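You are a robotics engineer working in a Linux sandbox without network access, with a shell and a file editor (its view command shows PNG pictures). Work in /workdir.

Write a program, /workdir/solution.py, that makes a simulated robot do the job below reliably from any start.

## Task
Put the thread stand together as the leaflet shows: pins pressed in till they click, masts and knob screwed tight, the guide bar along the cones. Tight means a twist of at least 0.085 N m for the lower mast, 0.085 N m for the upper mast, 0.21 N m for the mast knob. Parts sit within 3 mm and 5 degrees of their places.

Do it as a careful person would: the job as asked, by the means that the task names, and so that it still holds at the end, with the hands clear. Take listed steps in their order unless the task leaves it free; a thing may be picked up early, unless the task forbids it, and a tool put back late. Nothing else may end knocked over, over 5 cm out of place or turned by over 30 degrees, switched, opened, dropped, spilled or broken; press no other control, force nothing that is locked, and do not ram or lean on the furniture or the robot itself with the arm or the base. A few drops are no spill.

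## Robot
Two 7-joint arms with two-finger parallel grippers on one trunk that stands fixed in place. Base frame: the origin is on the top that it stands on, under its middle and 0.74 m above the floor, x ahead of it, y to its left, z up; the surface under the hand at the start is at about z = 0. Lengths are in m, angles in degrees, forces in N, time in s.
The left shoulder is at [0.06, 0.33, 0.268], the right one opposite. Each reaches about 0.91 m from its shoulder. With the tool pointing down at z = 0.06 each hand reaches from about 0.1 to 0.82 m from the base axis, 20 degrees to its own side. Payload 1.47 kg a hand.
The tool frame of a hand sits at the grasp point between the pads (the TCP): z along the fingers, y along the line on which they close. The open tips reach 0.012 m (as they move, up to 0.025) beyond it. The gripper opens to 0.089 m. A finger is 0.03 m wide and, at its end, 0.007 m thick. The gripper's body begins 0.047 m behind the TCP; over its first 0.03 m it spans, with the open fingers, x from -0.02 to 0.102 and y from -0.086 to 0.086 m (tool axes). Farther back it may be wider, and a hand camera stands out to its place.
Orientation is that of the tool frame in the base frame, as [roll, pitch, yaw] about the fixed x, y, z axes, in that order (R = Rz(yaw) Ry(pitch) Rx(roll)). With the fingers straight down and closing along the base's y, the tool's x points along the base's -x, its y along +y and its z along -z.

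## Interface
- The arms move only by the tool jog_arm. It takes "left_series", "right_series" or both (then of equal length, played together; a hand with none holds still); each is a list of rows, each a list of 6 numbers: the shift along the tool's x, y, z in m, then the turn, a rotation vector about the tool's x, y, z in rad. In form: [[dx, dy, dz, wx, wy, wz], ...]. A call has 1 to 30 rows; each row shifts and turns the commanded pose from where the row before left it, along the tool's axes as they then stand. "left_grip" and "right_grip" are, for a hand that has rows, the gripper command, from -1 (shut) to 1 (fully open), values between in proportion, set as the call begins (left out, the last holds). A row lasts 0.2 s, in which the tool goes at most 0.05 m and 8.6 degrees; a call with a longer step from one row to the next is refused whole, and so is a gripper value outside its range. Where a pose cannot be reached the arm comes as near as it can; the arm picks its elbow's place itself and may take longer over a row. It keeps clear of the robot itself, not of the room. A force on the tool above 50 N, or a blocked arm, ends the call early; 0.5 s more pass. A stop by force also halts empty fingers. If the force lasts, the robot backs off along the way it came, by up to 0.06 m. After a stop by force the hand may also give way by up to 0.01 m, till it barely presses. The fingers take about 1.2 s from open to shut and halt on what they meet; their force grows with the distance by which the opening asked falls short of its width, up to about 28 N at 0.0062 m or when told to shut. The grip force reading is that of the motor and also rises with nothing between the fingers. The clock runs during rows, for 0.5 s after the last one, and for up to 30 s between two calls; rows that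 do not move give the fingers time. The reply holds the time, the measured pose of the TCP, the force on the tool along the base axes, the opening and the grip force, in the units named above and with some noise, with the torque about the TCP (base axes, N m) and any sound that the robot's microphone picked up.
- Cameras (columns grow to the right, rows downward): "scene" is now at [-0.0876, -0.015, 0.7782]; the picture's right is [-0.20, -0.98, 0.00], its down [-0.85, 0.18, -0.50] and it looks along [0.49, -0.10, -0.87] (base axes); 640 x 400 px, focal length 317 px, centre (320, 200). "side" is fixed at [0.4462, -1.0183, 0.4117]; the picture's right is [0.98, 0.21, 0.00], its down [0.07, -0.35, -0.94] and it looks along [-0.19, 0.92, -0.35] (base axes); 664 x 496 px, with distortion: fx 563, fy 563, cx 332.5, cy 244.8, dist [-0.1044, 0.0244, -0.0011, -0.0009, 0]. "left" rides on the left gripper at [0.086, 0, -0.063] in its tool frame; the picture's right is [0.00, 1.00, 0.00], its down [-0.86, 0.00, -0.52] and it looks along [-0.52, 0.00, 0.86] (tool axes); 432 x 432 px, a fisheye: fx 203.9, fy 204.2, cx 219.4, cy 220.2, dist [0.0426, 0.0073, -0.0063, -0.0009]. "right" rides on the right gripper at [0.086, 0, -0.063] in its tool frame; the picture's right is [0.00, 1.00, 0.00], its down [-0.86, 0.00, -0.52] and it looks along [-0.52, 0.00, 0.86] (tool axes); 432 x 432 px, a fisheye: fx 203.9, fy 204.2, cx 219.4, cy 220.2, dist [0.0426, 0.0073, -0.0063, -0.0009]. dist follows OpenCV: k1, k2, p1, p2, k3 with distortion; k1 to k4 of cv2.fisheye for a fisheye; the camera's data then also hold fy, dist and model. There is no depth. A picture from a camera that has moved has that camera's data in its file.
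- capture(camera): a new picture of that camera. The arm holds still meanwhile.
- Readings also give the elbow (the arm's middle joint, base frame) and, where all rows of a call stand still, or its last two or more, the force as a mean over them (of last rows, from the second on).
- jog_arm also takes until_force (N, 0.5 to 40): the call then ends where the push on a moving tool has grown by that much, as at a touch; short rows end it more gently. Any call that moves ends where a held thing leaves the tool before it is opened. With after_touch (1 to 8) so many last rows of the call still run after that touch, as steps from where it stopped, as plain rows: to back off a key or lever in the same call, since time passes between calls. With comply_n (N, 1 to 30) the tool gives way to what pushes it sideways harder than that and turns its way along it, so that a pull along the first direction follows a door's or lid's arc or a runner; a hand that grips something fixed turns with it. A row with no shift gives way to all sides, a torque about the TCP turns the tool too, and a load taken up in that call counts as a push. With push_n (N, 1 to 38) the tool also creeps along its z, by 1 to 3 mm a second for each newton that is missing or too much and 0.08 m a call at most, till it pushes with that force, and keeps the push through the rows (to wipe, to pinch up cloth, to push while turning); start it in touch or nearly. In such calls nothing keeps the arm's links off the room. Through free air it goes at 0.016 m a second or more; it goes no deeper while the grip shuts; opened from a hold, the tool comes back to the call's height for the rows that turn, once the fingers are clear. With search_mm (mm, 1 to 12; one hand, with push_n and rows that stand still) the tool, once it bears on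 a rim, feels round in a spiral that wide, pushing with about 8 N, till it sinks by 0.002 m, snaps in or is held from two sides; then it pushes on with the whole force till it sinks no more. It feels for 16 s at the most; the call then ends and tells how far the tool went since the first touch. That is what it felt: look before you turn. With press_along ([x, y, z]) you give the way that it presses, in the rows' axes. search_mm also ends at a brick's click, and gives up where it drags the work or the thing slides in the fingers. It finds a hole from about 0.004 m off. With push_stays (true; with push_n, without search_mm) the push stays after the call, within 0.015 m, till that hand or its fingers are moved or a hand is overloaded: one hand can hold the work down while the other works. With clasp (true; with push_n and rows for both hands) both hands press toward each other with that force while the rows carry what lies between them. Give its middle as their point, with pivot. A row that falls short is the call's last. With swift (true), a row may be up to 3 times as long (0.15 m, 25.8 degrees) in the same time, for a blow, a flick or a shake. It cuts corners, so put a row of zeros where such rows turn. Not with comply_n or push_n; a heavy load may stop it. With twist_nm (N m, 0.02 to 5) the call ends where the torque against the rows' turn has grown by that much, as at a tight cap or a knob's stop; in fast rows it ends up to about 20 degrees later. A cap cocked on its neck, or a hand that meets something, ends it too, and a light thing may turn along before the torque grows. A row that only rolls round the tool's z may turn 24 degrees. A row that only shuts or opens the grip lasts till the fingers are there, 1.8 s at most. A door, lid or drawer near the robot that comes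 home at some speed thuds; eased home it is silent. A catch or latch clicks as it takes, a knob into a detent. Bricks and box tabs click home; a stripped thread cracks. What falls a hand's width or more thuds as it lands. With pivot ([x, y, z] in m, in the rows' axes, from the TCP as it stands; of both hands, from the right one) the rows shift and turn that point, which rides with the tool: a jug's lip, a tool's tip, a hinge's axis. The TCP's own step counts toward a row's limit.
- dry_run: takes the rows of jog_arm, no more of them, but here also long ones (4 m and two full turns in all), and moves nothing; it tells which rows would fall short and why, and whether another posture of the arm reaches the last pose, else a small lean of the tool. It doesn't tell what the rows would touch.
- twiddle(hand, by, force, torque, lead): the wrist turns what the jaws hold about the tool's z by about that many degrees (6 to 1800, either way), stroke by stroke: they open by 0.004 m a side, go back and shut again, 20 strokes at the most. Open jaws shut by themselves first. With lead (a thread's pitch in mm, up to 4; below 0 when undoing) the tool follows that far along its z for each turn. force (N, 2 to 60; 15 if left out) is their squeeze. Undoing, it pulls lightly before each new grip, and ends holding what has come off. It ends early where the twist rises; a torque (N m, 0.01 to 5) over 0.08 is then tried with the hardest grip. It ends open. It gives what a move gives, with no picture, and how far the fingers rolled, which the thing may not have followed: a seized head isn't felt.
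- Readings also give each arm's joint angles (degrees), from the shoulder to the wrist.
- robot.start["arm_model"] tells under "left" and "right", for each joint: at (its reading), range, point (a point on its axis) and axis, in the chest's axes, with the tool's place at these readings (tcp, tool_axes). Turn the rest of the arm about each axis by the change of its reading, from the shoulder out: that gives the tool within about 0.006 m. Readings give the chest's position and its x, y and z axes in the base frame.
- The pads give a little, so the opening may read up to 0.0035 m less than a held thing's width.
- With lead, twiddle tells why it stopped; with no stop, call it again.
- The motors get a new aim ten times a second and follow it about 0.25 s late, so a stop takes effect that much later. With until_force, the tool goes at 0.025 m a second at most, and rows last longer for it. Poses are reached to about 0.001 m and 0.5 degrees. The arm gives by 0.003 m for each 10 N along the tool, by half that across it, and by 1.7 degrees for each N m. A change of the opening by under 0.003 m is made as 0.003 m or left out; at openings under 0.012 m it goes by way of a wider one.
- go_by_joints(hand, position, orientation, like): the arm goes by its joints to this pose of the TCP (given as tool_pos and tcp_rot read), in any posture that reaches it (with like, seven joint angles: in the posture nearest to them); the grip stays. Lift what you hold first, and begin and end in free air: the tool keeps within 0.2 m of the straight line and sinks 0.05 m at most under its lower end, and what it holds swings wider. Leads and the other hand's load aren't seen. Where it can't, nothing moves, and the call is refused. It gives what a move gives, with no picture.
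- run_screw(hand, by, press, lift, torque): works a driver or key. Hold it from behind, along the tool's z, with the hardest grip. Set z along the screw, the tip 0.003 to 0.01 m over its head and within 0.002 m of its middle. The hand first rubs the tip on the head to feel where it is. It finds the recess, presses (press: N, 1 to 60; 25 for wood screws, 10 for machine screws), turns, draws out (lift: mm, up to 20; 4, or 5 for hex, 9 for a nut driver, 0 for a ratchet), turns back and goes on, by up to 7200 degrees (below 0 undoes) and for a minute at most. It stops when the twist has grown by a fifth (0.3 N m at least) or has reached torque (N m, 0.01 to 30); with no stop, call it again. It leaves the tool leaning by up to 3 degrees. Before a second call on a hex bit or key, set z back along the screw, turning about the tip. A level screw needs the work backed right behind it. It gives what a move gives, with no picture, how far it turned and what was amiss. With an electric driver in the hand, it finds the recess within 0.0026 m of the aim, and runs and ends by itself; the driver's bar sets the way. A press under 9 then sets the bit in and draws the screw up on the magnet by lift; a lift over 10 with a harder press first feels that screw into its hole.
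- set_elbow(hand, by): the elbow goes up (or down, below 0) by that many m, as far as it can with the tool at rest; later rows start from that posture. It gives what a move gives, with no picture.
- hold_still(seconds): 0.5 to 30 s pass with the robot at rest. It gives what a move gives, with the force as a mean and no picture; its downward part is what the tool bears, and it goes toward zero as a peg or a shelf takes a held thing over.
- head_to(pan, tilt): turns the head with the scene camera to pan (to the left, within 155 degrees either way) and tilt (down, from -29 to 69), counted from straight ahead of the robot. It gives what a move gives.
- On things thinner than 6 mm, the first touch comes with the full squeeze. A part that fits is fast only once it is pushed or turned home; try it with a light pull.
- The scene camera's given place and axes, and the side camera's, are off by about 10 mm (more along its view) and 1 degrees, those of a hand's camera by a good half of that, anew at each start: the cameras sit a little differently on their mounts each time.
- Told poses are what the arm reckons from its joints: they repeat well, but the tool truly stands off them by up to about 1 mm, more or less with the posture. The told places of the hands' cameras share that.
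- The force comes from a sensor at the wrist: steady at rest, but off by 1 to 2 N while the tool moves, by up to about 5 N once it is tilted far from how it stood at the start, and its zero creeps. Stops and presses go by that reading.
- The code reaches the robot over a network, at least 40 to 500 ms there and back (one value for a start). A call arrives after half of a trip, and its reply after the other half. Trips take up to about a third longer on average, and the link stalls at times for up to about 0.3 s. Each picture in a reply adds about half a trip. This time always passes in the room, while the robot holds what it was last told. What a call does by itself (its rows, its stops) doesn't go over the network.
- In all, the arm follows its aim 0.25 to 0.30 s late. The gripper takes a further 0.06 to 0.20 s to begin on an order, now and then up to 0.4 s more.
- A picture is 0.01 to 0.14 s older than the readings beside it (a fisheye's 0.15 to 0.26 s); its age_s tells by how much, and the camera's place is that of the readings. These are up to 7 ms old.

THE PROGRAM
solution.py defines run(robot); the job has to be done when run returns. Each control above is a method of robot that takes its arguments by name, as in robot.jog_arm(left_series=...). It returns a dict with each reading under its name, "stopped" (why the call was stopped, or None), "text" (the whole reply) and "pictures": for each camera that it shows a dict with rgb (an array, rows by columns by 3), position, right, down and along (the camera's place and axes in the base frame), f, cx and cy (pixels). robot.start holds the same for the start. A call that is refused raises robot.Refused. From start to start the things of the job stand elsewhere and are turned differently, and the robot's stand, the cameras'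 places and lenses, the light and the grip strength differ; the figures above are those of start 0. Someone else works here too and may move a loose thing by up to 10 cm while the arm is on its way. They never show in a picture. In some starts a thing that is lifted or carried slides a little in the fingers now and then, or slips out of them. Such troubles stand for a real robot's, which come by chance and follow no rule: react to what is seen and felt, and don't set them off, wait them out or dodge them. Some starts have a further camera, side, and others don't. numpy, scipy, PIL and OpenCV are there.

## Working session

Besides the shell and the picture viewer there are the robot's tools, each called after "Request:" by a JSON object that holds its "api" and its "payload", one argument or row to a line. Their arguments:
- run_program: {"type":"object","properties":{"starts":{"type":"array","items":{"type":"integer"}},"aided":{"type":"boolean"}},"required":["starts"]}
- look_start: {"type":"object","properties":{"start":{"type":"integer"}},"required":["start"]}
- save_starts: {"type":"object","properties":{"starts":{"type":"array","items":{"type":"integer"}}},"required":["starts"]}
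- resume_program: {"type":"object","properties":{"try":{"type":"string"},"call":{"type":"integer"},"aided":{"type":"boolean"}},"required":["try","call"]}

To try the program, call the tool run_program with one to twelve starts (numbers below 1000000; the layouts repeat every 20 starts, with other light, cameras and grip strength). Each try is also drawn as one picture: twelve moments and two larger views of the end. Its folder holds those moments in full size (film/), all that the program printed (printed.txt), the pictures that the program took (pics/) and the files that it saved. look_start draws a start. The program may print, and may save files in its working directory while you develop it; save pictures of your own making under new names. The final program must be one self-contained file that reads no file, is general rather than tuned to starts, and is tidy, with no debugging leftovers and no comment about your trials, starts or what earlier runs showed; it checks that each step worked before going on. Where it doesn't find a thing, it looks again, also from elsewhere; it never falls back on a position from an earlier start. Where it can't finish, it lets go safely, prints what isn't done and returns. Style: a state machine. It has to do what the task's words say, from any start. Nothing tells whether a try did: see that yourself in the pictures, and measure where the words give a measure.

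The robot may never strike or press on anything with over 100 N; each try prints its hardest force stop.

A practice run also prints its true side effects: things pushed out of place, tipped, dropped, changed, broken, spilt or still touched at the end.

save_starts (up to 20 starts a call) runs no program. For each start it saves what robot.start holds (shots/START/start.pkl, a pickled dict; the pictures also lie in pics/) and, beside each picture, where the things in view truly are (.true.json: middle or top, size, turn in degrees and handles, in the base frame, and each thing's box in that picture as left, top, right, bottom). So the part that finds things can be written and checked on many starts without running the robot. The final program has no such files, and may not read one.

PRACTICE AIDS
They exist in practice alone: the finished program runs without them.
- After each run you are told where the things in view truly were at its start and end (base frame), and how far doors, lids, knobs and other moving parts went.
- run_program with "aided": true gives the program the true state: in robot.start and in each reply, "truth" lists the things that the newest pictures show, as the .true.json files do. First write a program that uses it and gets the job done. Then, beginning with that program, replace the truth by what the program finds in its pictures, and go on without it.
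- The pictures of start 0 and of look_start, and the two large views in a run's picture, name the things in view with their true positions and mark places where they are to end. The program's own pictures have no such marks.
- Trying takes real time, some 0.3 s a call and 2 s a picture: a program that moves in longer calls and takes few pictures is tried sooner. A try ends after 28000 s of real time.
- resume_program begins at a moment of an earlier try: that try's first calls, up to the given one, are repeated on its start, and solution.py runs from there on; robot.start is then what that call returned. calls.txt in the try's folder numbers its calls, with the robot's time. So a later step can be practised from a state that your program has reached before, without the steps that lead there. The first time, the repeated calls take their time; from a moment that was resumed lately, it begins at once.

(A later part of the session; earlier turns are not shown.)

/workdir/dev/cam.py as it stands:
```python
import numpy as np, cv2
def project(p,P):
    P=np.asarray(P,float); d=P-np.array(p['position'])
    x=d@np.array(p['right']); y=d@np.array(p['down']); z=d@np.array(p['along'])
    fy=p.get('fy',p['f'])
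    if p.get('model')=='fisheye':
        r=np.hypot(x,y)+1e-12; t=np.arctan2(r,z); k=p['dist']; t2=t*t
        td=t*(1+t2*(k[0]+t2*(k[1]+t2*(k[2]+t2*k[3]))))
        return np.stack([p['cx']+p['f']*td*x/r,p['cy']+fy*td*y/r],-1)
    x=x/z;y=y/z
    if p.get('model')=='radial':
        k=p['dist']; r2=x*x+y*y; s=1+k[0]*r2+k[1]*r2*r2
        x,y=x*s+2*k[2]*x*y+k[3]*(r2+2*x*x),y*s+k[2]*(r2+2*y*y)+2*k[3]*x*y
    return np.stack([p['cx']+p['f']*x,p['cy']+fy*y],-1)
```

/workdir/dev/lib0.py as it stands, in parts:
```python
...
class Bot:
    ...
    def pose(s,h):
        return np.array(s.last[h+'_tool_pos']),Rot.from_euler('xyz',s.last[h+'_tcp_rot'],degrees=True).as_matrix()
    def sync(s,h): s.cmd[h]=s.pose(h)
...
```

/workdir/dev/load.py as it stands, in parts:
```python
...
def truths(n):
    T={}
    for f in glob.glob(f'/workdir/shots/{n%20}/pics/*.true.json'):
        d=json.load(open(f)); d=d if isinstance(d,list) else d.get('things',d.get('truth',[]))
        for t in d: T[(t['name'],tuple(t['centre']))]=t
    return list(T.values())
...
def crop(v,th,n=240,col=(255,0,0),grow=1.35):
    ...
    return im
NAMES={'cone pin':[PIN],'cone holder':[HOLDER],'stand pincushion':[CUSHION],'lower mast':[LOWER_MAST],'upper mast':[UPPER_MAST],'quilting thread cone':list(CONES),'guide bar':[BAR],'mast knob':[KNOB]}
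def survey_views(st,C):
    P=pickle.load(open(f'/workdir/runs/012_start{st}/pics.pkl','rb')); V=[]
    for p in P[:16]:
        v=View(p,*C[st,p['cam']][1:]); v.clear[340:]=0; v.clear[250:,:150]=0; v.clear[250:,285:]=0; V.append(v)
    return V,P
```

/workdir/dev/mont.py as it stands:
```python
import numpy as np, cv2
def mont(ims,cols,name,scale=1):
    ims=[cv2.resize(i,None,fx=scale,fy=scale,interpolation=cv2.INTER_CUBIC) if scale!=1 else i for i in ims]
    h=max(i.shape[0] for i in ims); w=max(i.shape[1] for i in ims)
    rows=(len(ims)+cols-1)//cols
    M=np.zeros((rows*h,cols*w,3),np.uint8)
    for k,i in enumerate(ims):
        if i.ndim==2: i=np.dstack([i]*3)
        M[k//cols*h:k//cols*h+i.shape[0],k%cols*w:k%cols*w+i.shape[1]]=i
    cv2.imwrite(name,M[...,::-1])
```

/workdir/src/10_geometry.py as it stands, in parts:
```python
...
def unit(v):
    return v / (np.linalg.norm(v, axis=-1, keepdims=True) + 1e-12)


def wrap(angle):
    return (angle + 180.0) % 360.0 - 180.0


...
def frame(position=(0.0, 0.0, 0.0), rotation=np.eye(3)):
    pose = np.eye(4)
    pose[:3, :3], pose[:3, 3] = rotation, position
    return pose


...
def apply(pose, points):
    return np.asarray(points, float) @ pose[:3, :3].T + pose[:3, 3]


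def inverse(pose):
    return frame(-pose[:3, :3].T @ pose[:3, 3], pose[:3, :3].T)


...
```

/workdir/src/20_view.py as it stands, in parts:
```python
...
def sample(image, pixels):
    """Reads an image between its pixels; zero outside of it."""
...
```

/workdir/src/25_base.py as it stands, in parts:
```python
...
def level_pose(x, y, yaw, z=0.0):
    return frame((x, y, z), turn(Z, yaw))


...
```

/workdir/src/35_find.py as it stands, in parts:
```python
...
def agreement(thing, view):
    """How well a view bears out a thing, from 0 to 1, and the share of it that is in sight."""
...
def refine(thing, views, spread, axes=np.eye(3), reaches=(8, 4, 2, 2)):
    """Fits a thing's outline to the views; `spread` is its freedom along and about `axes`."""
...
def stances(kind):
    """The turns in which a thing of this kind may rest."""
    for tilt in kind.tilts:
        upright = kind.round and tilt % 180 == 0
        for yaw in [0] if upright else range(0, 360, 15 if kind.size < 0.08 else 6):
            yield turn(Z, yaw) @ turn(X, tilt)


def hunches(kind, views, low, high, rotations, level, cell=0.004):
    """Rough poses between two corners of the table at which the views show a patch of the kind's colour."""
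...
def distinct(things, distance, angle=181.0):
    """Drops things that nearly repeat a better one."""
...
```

View /workdir/pics/m.png

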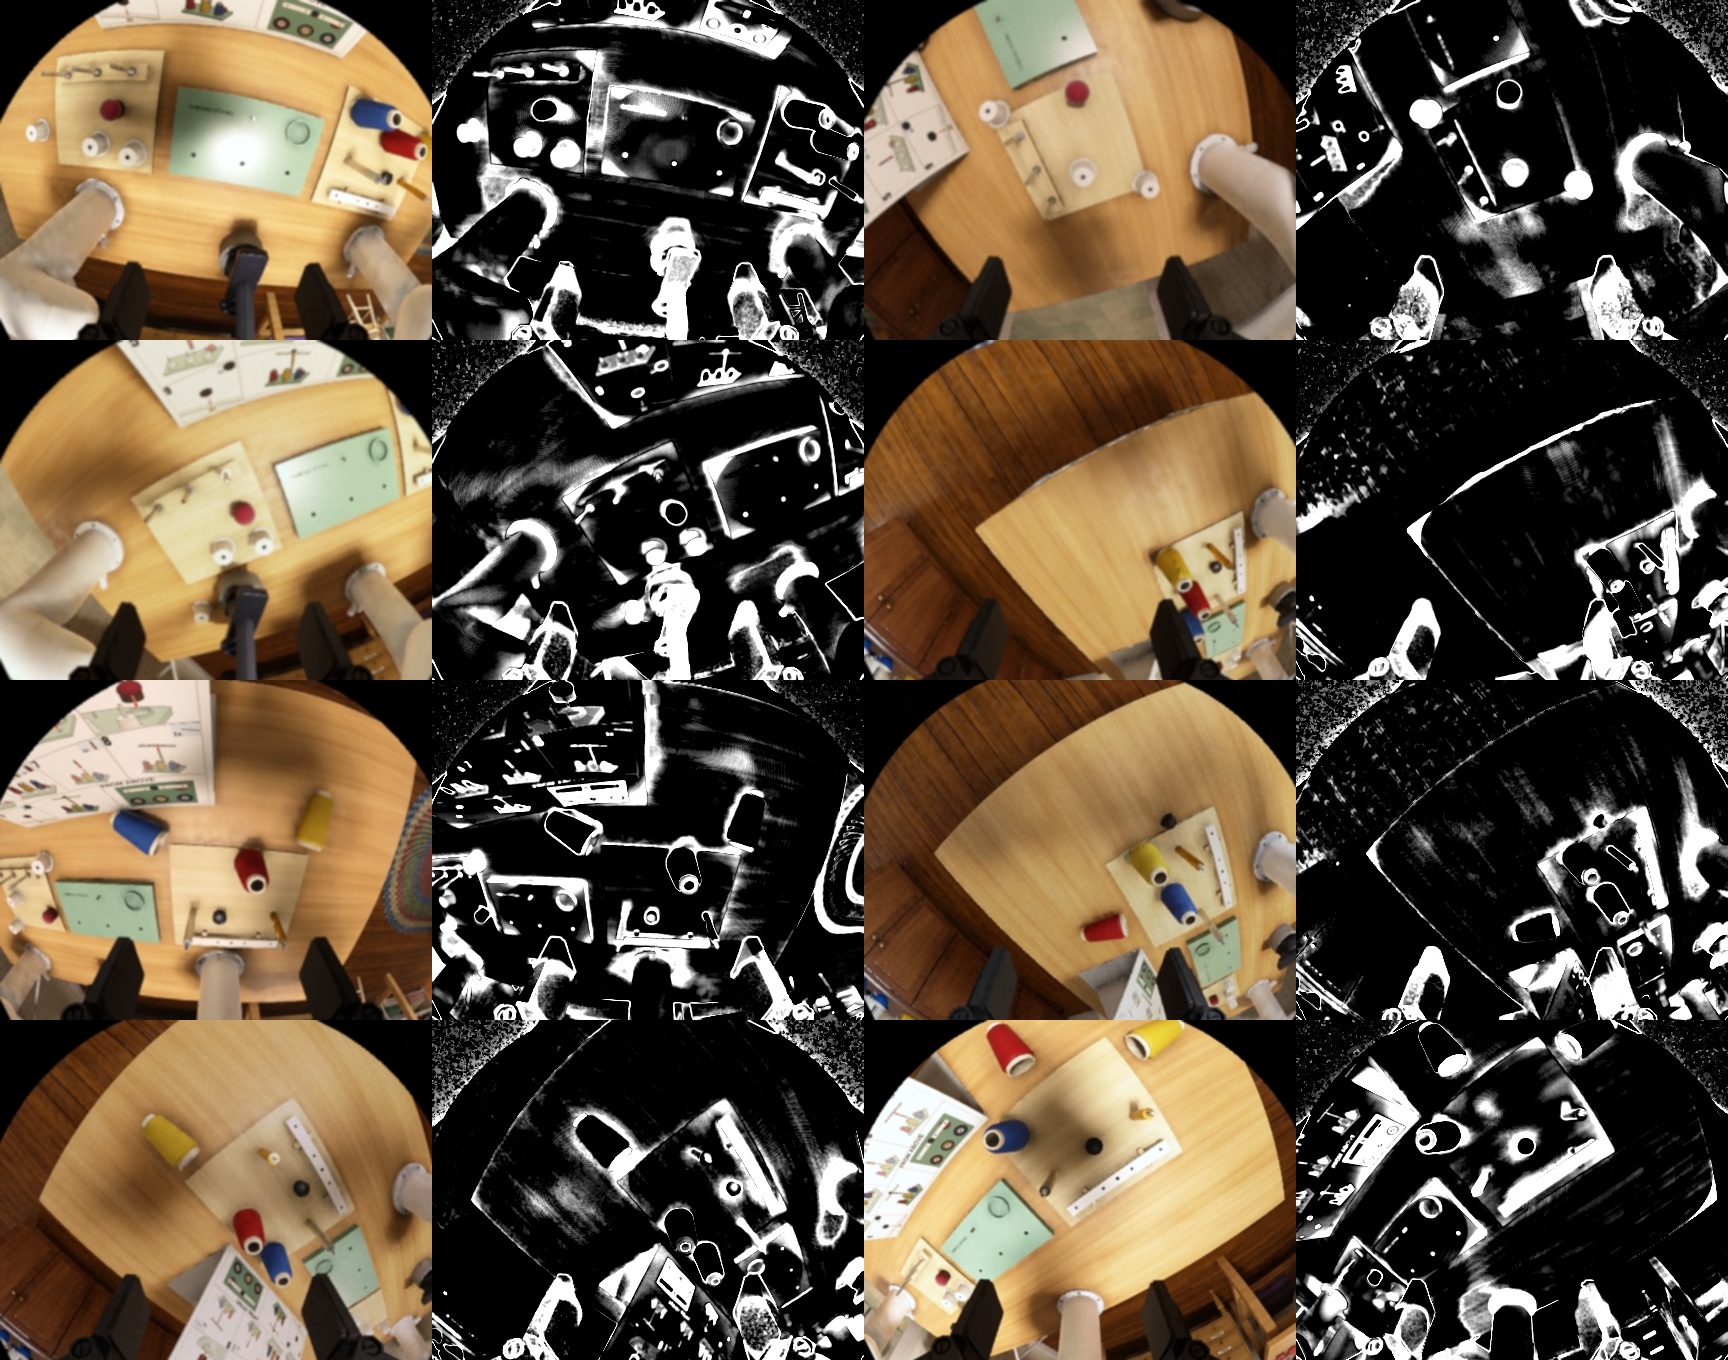

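```bash
cd /workdir && cat > /tmp/t10.py <<'E'
exec(open('/workdir/dev/load.py').read())
im=np.full((800,1500,3),255,np.uint8); px=lambda p:(int(700-p[0]*1000),int(450+p[1]*1000))
cols={'cone pin':(0,0,0),'cone holder':(0,0,255),'stand pincushion':(255,0,255),'lower mast':(120,120,120),'upper mast':(255,130,0),'quilting thread cone':(255,0,0),'guide bar':(0,190,255),'mast knob':(0,150,0),'thread stand leaflet':(150,0,150)}
for n in range(20):
    T=truths(n); b=[t for t in T if 'base' in t['name']][0]; B=level_pose(*b['centre'][:2],b['yaw']+180); I=inverse(B)
    s=pickle.load(open(f'shots/{n}/start.pkl','rb'))
    for t in T:
        if t['name'] in cols: cv2.circle(im,px(apply(I,t['centre'])),4 if t['tilt']<30 else 8,cols[t['name']],-1 if t['tilt']<5 else 1)
        if 'leaflet' in t['name']: print('%.0f'%wrap(t['yaw']-b['yaw']),end=' ')
    for f in ((.06,.33,0),(.06,-.33,0),(0,0,0)): cv2.circle(im,px(apply(I,f)),3,(200,200,0),1)
    for h in ('left','right'): cv2.drawMarker(im,px(apply(I,s[h+'_tool_pos'])),(0,160,160),cv2.MARKER_CROSS,8)
    print('[%.2f %.2f %d %d]'%(s['left_tool_pos'][2],s['right_tool_pos'][2],s['left_joint angles'][6],s['right_joint angles'][6]),end=' ')
cv2.rectangle(im,px((-.125,-.075)),px((.125,.075)),(0,180,100))
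for g in np.arange(-.8,.71,.1): cv2.putText(im,'%.1f'%g,(px((g,0))[0],790),0,.4,(0,0,0)); cv2.putText(im,'%.1f'%g,(0,px((0,g))[1]),0,.4,(0,0,0))
for n,(k,c) in enumerate(cols.items()): cv2.putText(im,k,(40,15+n*15),0,.5,c)
mont([im],1,'pics/m.png')
E
python3 /tmp/t10.py
```

```text
3 [0.28 0.31 -148 -145] 1 [0.32 0.35 -138 -139] [0.35 0.32 -144 -145] [0.29 0.35 -141 -141] -1 [0.27 0.25 -150 -147] -2 [0.33 0.33 -138 152] 2 [0.29 0.31 -141 99] [0.34 0.30 -141 -148] -3 [0.27 0.26 -138 153] -1 [0.33 0.35 113 -141] 0 [0.25 0.25 -141 -151] 2 [0.31 0.29 -144 -147] 0 [0.29 0.31 -140 101] -6 [0.33 0.34 -141 -145] -1 [0.26 0.32 -150 -138] [0.29 0.25 -139 157] -2 [0.32 0.28 140 -138] 2 [0.31 0.26 -160 -144] [0.31 0.33 -146 -141] 5 [0.27 0.25 -151 -131] 
```

View /workdir/pics/m.png

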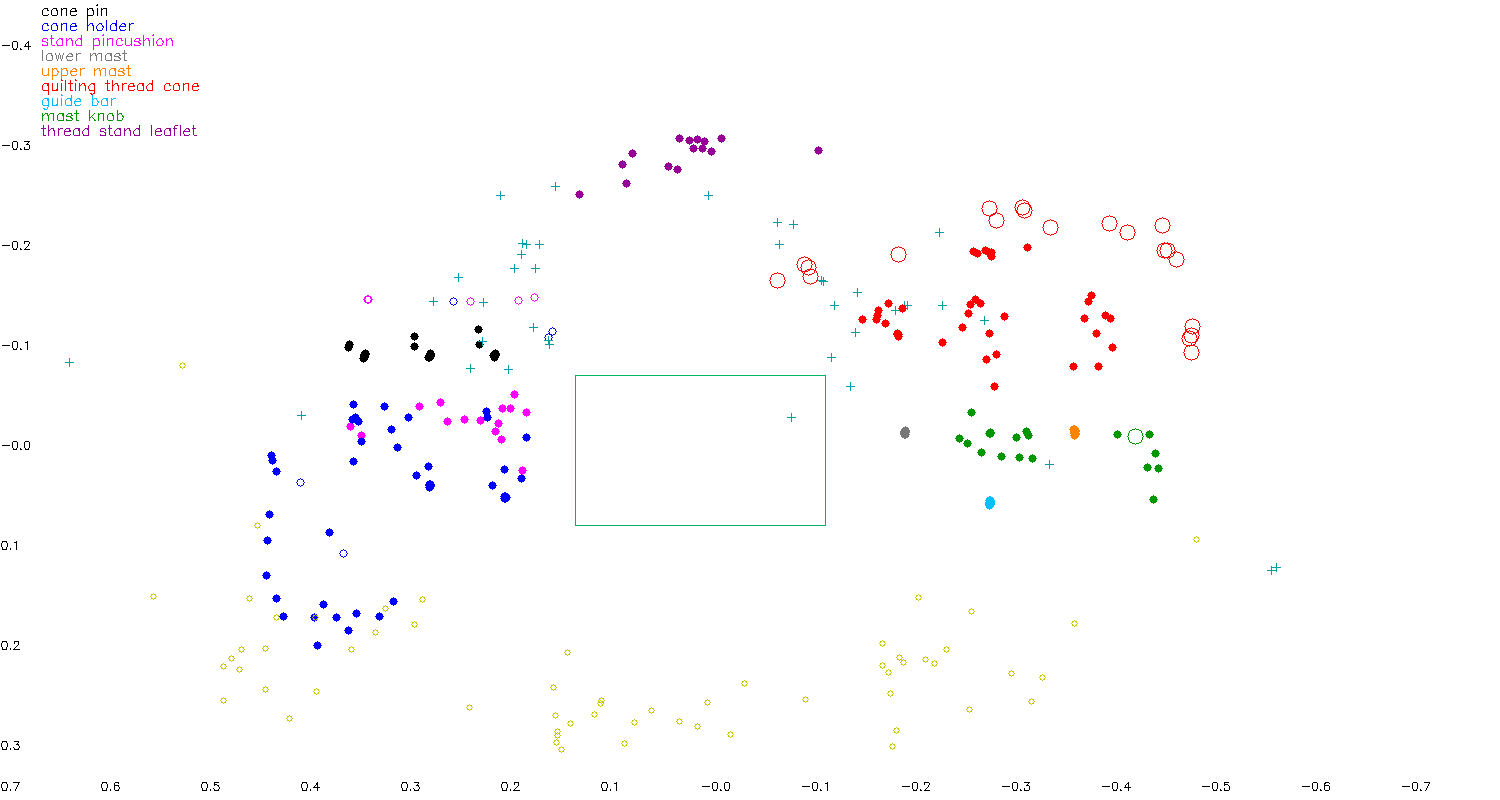

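```bash
cd /workdir && cat > /tmp/t6.py <<'E'
exec(open('/workdir/dev/load.py').read())
C=pickle.load(open('dev/cal.pkl','rb'))
ims=[]; want=sys.argv[1].split(',')
for st in map(int,sys.argv[2:]):
    V,P=survey_views(st,C); T=P[16]['truth']; B=C[st,'left'][0]
    for nm,kinds in NAMES.items():
        tr=[t for t in T if t['name']==nm]
        for kind in kinds:
            if not any(w in kind.name for w in want): continue
            t0=time.time()
            views=[V[i] for i in ((0,2,3,4,5,6) if kind in(PIN,HOLDER,CUSHION) else (8,11,12,13,14,15))]
            lo,hi=((-.12,-.15),(.65,.6)) if kind in(PIN,HOLDER,CUSHION) else ((0,-.8),(.75,0))
            H=hunches(kind,views,lo,hi,list(stances(kind))[:1 if kind.colour in(steel,brass) else None],{PIN:.01,BAR:.018}.get(kind,.006),.002 if kind.colour is steel else .004)
            H=[h for h in H if not(apply(inverse(B),h.centre)[1]<-.2 and apply(inverse(B),h.centre)[0]>-.22)]
            t1=time.time()
            H=distinct(H[:300],.015,40)[:14]
            rank=[i for i,h in enumerate(H) if min(np.linalg.norm(h.centre-t['centre']) for t in tr)<.012]
            F=distinct([refine(h,views,[.005,.005,.005]+([1,1,0] if kind.colour is steel else [12,12,0] if kind.round else [1,1,5]),reaches=(4,2,2) if kind.colour is steel else (8,4,2,2)) for h in H],.03)
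            s=''
            for f in F[:len(tr)//len(kinds)+2]:
                t=min(tr,key=lambda t:np.linalg.norm(f.centre-t['centre'])); e=(f.centre-t['centre'])*1000
                s+=' | %.2f '%f.score+('%s %d/%d'%(e.round().astype(int),f.tilt,t['tilt']) if np.linalg.norm(e)<25 else 'X')
            print(st,kind.name,'%.1f %.1f'%(t1-t0,time.time()-t1),rank,s)
            for f in F[:2]:
                v=max(views,key=lambda v:agreement(f,v)[1]/np.linalg.norm(v.eye-f.centre)); ims.append(crop(v,f,190))
mont(ims,10,'pics/m.png')
E
python3 /tmp/t6.py pin,lower,knob 17 20 21 24 28 29 12 15 | grep -v cushion
```

```text
17 pin 1.0 1.7 [1, 2, 5]  | 0.74 [0 0 2] 0/0 | 0.70 [0 1 2] 0/0 | 0.69 [0 1 1] 0/0 | 0.55 X | 0.53 X
17 lower mast 1.3 2.3 [2]  | 0.68 X | 0.63 [0 0 2] 0/0 | 0.48 X
17 knob 0.4 1.8 [0, 1, 2, 3, 4, 5, 6, 7, 8, 9]  | 0.71 [-3  0  1] 70/0 | 0.42 X
20 pin 0.9 1.6 [0, 1, 4]  | 0.76 [1 0 2] 0/0 | 0.70 [0 1 1] 0/0 | 0.67 X | 0.64 [0 0 2] 0/0 | 0.57 X
20 lower mast 1.2 2.1 [4]  | 0.70 [1 0 1] 0/0 | 0.45 X | 0.39 X
20 knob 0.4 1.7 [0, 1, 2, 3, 4, 5, 6, 7]  | 0.76 [ 0 -1  2] 85/0 | 0.52 X | 0.48 X
21 pin 0.9 1.4 [0, 1, 2]  | 0.72 [0 1 0] 0/0 | 0.69 [0 1 1] 0/0 | 0.69 [0 2 1] 0/0 | 0.68 X | 0.55 X
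21 lower mast 1.2 2.4 []  | 0.40 X | 0.35 X | 0.31 X
21 knob 0.4 1.7 [0, 1, 2, 3, 4, 5, 6, 7, 8]  | 0.79 [0 0 2] 88/0 | 0.40 X
24 pin 1.0 1.4 [0, 1, 2]  | 0.81 [-1  1  1] 0/0 | 0.78 [0 1 1] 0/0 | 0.76 [-1  1  1] 0/0 | 0.54 X | 0.49 X
24 lower mast 1.2 2.2 [1]  | 0.67 [1 0 2] 0/0 | 0.48 X | 0.48 X
24 knob 0.5 1.3 [0, 1, 2, 3, 4, 5, 6, 7, 8, 9]  | 0.62 [-1 -2  3] 78/83 | 0.60 X | 0.53 X
28 pin 0.9 1.5 [1, 10]  | 0.67 [ 0  0 -1] 0/0 | 0.58 [0 0 1] 0/0 | 0.57 X | 0.51 X | 0.41 X
28 lower mast 1.1 1.8 [1]  | 0.78 [ 0 -2  0] 0/0 | 0.56 X | 0.42 X
28 knob 0.4 1.2 [0, 1, 2, 3, 4, 5, 6, 7]  | 0.72 [ 0 -4  1] 83/0 | 0.69 X | 0.51 X
29 pin 0.9 2.1 [0, 2, 3]  | 0.79 [1 1 1] 0/0 | 0.79 [1 2 0] 0/0 | 0.67 [1 1 0] 0/0 | 0.55 X | 0.36 X
29 lower mast 1.2 2.1 [1]  | 0.75 [0 1 1] 0/0 | 0.60 X | 0.46 X
29 knob 0.4 1.3 [0, 1, 2, 3, 4, 5, 6, 7, 8]  | 0.85 [1 1 2] 79/0 | 0.65 X
12 pin 0.9 1.4 [0, 1, 2]  | 0.76 [ 0 -1  1] 0/0 | 0.74 [ 0 -1  1] 0/0 | 0.73 [ 1 -1  0] 0/0 | 0.57 X | 0.53 X
12 lower mast 1.2 2.5 []  | 0.42 X | 0.40 X | 0.36 X
12 knob 0.4 1.0 [0, 1, 2, 3, 4, 5, 6, 7, 8]  | 0.88 [ 0 -1  4] 89/0 | 0.78 X
15 pin 0.9 1.5 [0, 1, 2]  | 0.77 [ 0  0 -1] 0/0 | 0.69 [0 0 1] 0/0 | 0.64 [ 0 -1  0] 0/0 | 0.59 X | 0.53 X
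15 lower mast 1.3 2.2 [0]  | 0.78 [ 1  0 -1] 0/0 | 0.52 X | 0.40 X
15 knob 0.4 1.4 [0, 1, 2, 3, 4, 5, 6, 7, 8]  | 0.85 [ 2 -1 -2] 4/0 | 0.68 X
```

```bash
cd /workdir && cat > /tmp/t11.py <<'E'
exec(open('/workdir/dev/load.py').read())
from cam import project
def boxes(w):
    h=w*500; py=h+26; pz=-90.9+np.sqrt(55**2-(py-35)**2); tip=pz+61
    B=[Box((-20,20),(-50,50),(-80,-47)),Box((-38,38),(-52,52),(-150,-80)),Box((20,103),(-18,18),(-95,-47))]
    for s in (1,-1):
        B+=[Box((-15,15),(s*h,s*(h+7)),(tip-18,tip)),Box((-15,15),(s*h,s*(h+16)),(tip-37,tip-18)),Box((-15,15),(s*(h+6),s*(py+8)),(pz-5,tip-37)),Box((-15,15),(s*20,s*(py+15)),(-90,pz))]
    return B
ims=[]
def show(p,tool,w,n=620):
    c=apply(tool,[0.02,0,-.06]); eye=np.array(p['position']); look=unit(c-eye); side=unit(np.cross(look,Z)); up=np.cross(side,look); half=.13
    g=np.linspace(-half,half,n); G=c+g[None,:,None]*side-g[:,None,None]*up
    im=(255*(sample(p['rgb'].astype(np.float32),project(p,G))/255)**.6).astype(np.uint8)
    def f(P):
        d=apply(tool,P)-eye; d=d/(d@look)[:,None]*np.linalg.norm(c-eye); return (np.c_[d@side+half,half-d@up]/(2*half)*(n-1)).round().astype(np.int32)
    for b in boxes(w): cv2.polylines(im,[cv2.convexHull(f(b.corners))],True,(255,0,0),1)
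    return im
for n,cam,h in ((0,'side','right'),(9,'side','right'),(16,'side','right'),(3,'scene','left'),(10,'scene','left'),(0,'scene','right')):
    s=pickle.load(open(f'shots/{n}/start.pkl','rb'))
    if cam in s['pictures']: ims.append(show(s['pictures'][cam],frame(s[h+'_tool_pos'],Rotation.from_euler('xyz',s[h+'_tcp_rot'],degrees=True).as_matrix()),.089))
mont(ims,3,'pics/m.png')
E
python3 /tmp/t11.py
```

```text
(no output)
```

View /workdir/pics/m.png

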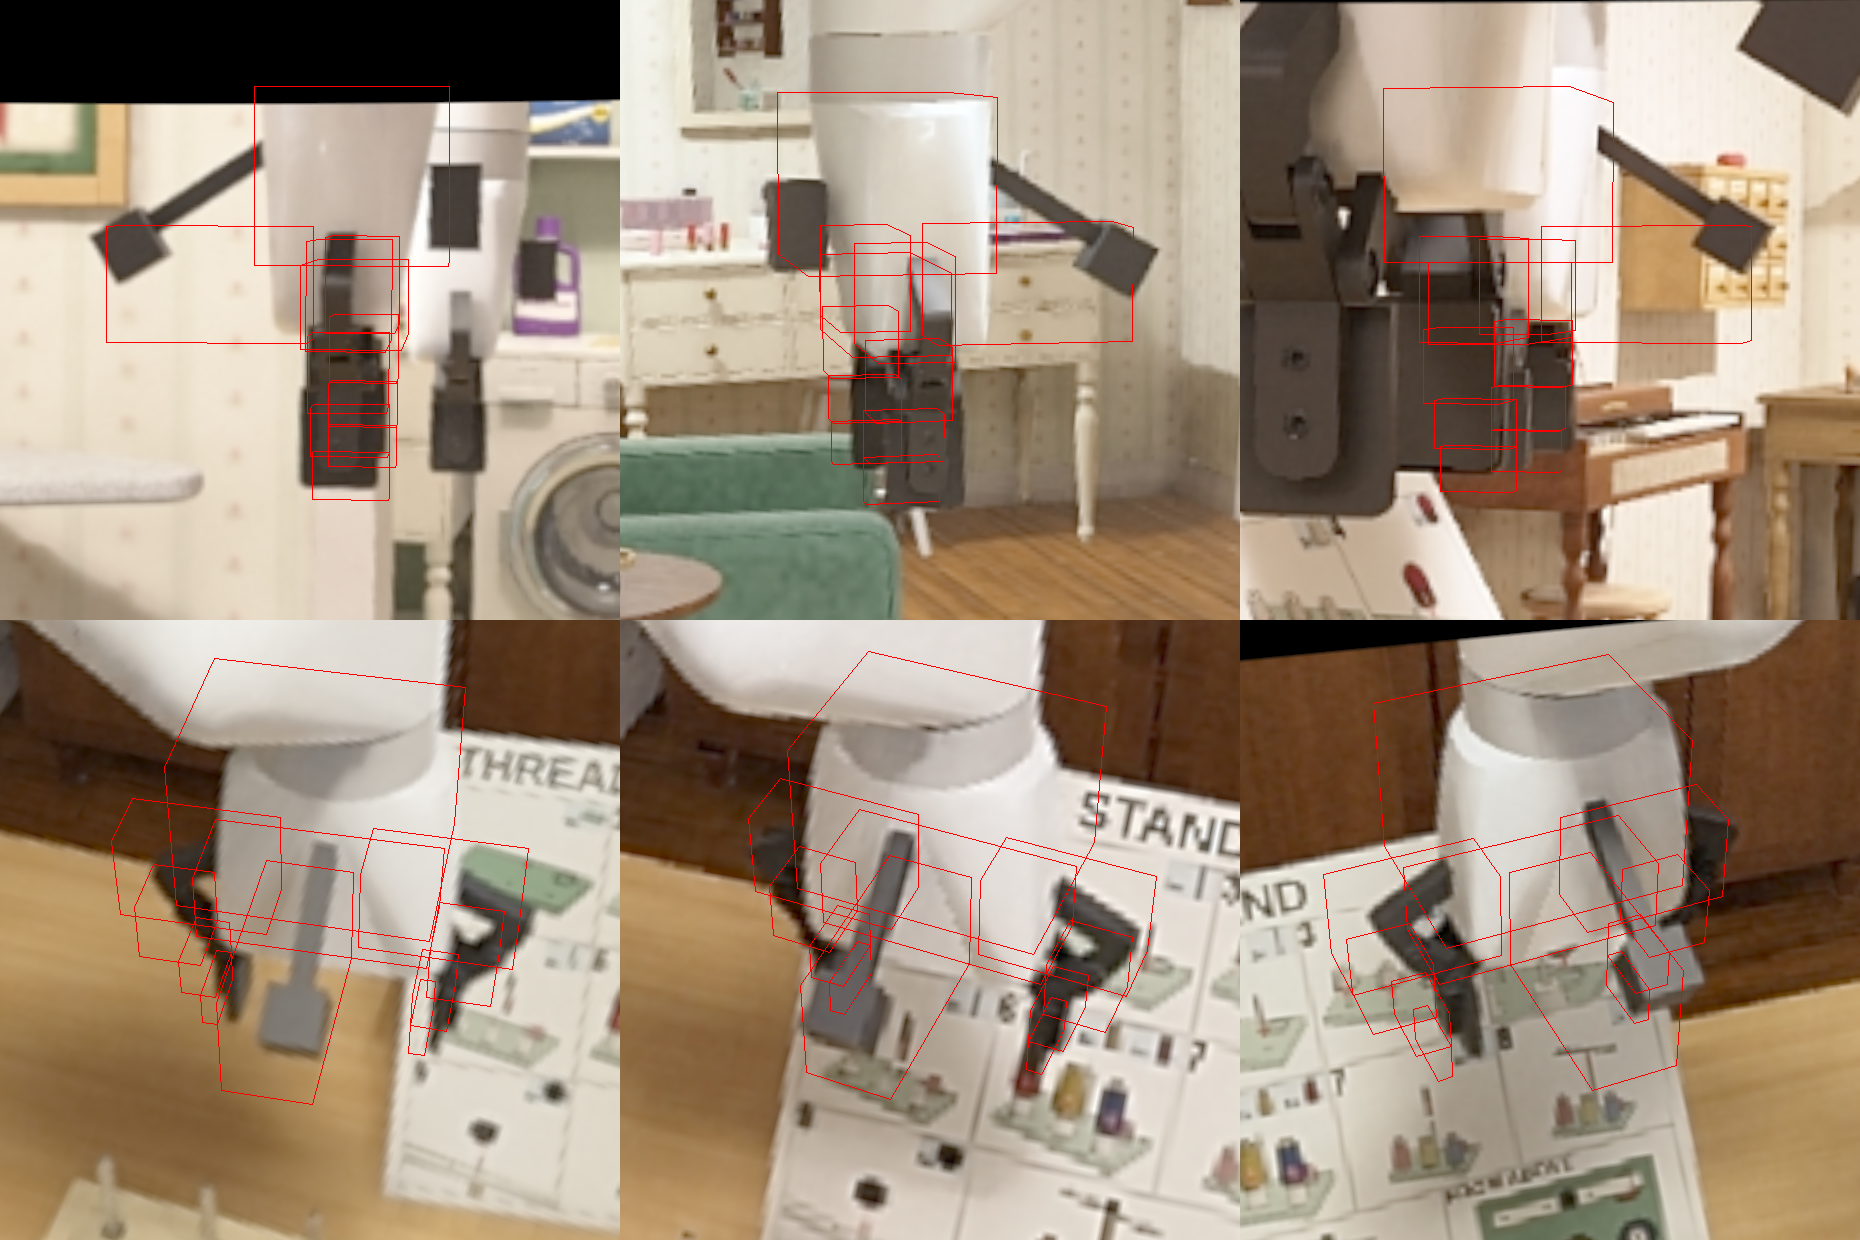

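```bash
cd /workdir
python3 - <<'E'
import pickle,numpy as np
s=pickle.load(open('/workdir/shots/0/start.pkl','rb'))
for h in('left','right'):
    m=s['arm_model'][h]; print(h,m.keys(),m['axis'][6],m['point'][0],m['tool_axes'],m['range'])
E
grep -h -o "'stopped in row[^,]*,\|heard[^,]*," runs/006_start17/printed.txt | sort | uniq -c | head; head -c 1500 runs/006_start17/calls.txt
```

```text
left dict_keys(['at', 'range', 'point', 'axis', 'slides', 'tcp', 'tool_axes']) [-0.0001, 0.0001, 1.0] [0.06, 0.33, 0.0] [[-1.0, 0.0006, -0.0001], [0.0006, 1.0, -0.0001], [0.0001, -0.0001, -1.0]] [[-175.0, 175.0], [-116.0, 118.0], [-175.0, 175.0], [-3.0, 181.0], [-175.0, 175.0], [-95.0, 178.0], [-175.0, 175.0]]
right dict_keys(['at', 'range', 'point', 'axis', 'slides', 'tcp', 'tool_axes']) [-0.0015, 0.0013, -1.0] [0.06, -0.33, 0.0] [[-1.0, 0.0022, 0.0015], [0.0022, 1.0, 0.0013], [-0.0015, 0.0013, -1.0]] [[-175.0, 175.0], [-116.0, 118.0], [-175.0, 175.0], [-3.0, 181.0], [-175.0, 175.0], [-95.0, 178.0], [-175.0, 175.0]]
      3 'stopped in row 2 (left hand)': "the force on the tool changed by as much as was asked; the commanded pose now lies on the row's line,
      1 'stopped in row 5 (left hand)': "the force on the tool changed by as much as was asked; the commanded pose now lies on the row's line,
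      3 'stopped in row 5 (left hand)': 'it sank and bears again,
      3 'stopped in row 6 (left hand)': "the force on the tool changed by as much as was asked; the commanded pose now lies on the row's line,
      3 'stopped in row 7 (left hand)': "the force on the tool changed by as much as was asked; the commanded pose now lies on the row's line,
      3 heard': 'snap',
1 2.8 s jog_arm
2 4.3 s jog_arm
3 5.1 s jog_arm
4 5.9 s jog_arm
5 6.7 s jog_arm
6 7.5 s jog_arm
7 7.6 s capture
8 8.7 s jog_arm
9 9.4 s jog_arm
10 10.2 s jog_arm
11 11.1 s jog_arm
12 11.8 s jog_arm
13 13.4 s jog_arm
14 13.5 s capture
15 15.4 s jog_arm
16 15.5 s capture
17 18.5 s jog_arm
18 20.0 s jog_arm
19 20.8 s jog_arm
20 21.6 s jog_arm
21 22.4 s jog_arm
22 22.5 s capture
23 24.4 s jog_arm
24 33.8 s jog_arm
25 33.9 s capture
26 35.2 s jog_arm
27 36.8 s jog_arm
28 37.8 s jog_arm
29 40.5 s jog_arm
30 41.3 s jog_arm
31 42.1 s jog_arm
32 42.9 s jog_arm
33 43.7 s jog_arm
34 43.8 s capture
35 44.8 s jog_arm
36 45.6 s jog_arm
37 46.4 s jog_arm
38 47.2 s jog_arm
39 48.0 s jog_arm
40 49.6 s jog_arm
41 49.6 s capture
42 51.3 s jog_arm
43 51.4 s capture
44 53.6 s jog_arm
45 54.4 s jog_arm
46 55.2 s jog_arm
47 56.0 s jog_arm
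48 56.8 s jog_arm
49 56.9 s capture
50 58.6 s jog_arm
51 73.5 s jog_arm
52 73.6 s capture
53 74.8 s jog_arm
54 76.6 s jog_arm
55 77.6 s jog_arm
56 80.4 s jog_arm
57 81.2 s jog_arm
58 82.0 s jog_arm
59 82.8 s jog_arm
60 83.5 s jog_arm
61 83.6 s capture
62 84.8 s jog_arm
63 85.6 s jog_arm
64 86.4 s jog_arm
65 87.2 s jog_arm
66 88.0 s jog_arm
67 89.6 s jog_arm
68 89.7 s capture
69 91.6 s jog_arm
70 91.6 s capture
71 94.0 s jog_arm
72 94.8 s jog_arm
73 95.6 s jog_arm
74 96.4 s jog_arm
75 97.3 s jog_arm
76 97.4 s capture
77 99.2 s jog_arm
78 112.6 s jog_arm
79 112.7 s capture
80 113.9 s jog_arm
81 115.7 s jog_arm
82 116.7 s jog_arm
83 118.1 s jog_arm
84 118.9 s jog_arm
```

```bash
cd /workdir && cat runs/0{06,08,09,10}_start17/printed.txt | grep -o "'stopped in row[^}]*" | sed 's/[0-9]\+/N/g' | cut -c1-420 | sort | uniq -c | sort -rn | head -14; cat dev/lib0.py | head -50
```

```text
     10 'stopped in row N (left hand)': "the force on the tool changed by as much as was asked; the commanded pose now lies on the row's line, as far along as the tool got"
      6 'stopped in row N (right hand)': 'the force on the tool changed by as much as was asked'
      3 'stopped in row N (left hand)': 'it sank and bears again, or is held from two sides; the commanded pose is now the measured one'
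      1 'stopped in row N (right hand)': 'it sank and bears again, or is held from two sides'
import numpy as np, pickle, os, time
from scipy.spatial.transform import Rotation as Rot
def Rz(a): return Rot.from_euler('z',a,degrees=True).as_matrix()
def Ry(a): return Rot.from_euler('y',a,degrees=True).as_matrix()
def Rx(a): return Rot.from_euler('x',a,degrees=True).as_matrix()
DOWN=np.diag([-1.,1,-1])
class Bot:
    def __init__(s,robot):
        s.r=robot; s.last=robot.start; s.cmd={}
        for h in('left','right'): s.sync(h)
    def pose(s,h):
        return np.array(s.last[h+'_tool_pos']),Rot.from_euler('xyz',s.last[h+'_tcp_rot'],degrees=True).as_matrix()
    def sync(s,h): s.cmd[h]=s.pose(h)
    def rows(s,h,p1,R1,step=0.04,ang=8,p0R0=None):
        p0,R0=p0R0 or s.pose(h)
        w=Rot.from_matrix(R0.T@R1).as_rotvec()
        n=int(max(1,np.ceil(np.linalg.norm(p1-p0)/step),np.ceil(np.degrees(np.linalg.norm(w))/ang)))
        rows=[];R=R0
        for i in range(n):
            rows.append(list(map(float,np.r_[R.T@(p1-p0)/n,w/n]))); R=R@Rot.from_rotvec(w/n).as_matrix()
        return rows
    def jog(s,h,rows,grip=None,**k):
        if grip is not None: k[h+'_grip']=float(grip)
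        s.last=s.r.jog_arm(**{h+'_series':rows},**k); return s.last
    def move(s,h,p,R=None,step=0.04,ang=8,**k):
        p=np.array(p,float)
        if R is None: R=s.pose(h)[1]
        rows=s.rows(h,p,R,step,ang)
        for i in range(0,len(rows),30):
            r=s.jog(h,rows[i:i+30],**k)
            if r['stopped']: print('stopped',r['stopped']); break
        return r
    def cap(s,c):
        r=s.r.capture(camera=c); return r
    def show(s,h,tag=''):
        r=s.last; head=r['text'].split('clock:')[0].strip()
        extra={k:v for k,v in r.items() if not(k.startswith(('left','right','chest','head')) or k in('text','stopped','clock','truth','pictures'))}
        print(f"[{tag}] t={r['clock']} p={r[h+'_tool_pos']} rot={r[h+'_tcp_rot']} F={r[h+'_force']} Mz={r[h+'_moment'][2]} w={r[h+'_grip_width']}",head,{k[:40]:(v.split('; the commanded')[0] if isinstance(v,str) else v) for k,v in extra.items()} or '')
    def go(s,h,p,R=None,**k):
        p=np.array(p,float)
        if R is None: R=s.pose(h)[1]
        s.move(h,p,R,**k)
        for i in range(2):
            q,Q=s.pose(h)
            if np.linalg.norm(q-p)<3e-4 and Rot.from_matrix(Q.T@R).magnitude()<.003: break
            s.jog(h,[[0]*6]); s.move(h,p,R)
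    def grip(s,h,w): s.jog(h,[[0]*6],grip=np.clip(w/0.089*2-1,-1,1))
    def touch(s,h,d,f=3,**k):
        n=int(np.ceil(d/0.004)); s.jog(h,[[0,0,d/n,0,0,0]]*n,until_force=f,**k)
    def truth(s,names,cam='scene'):
```

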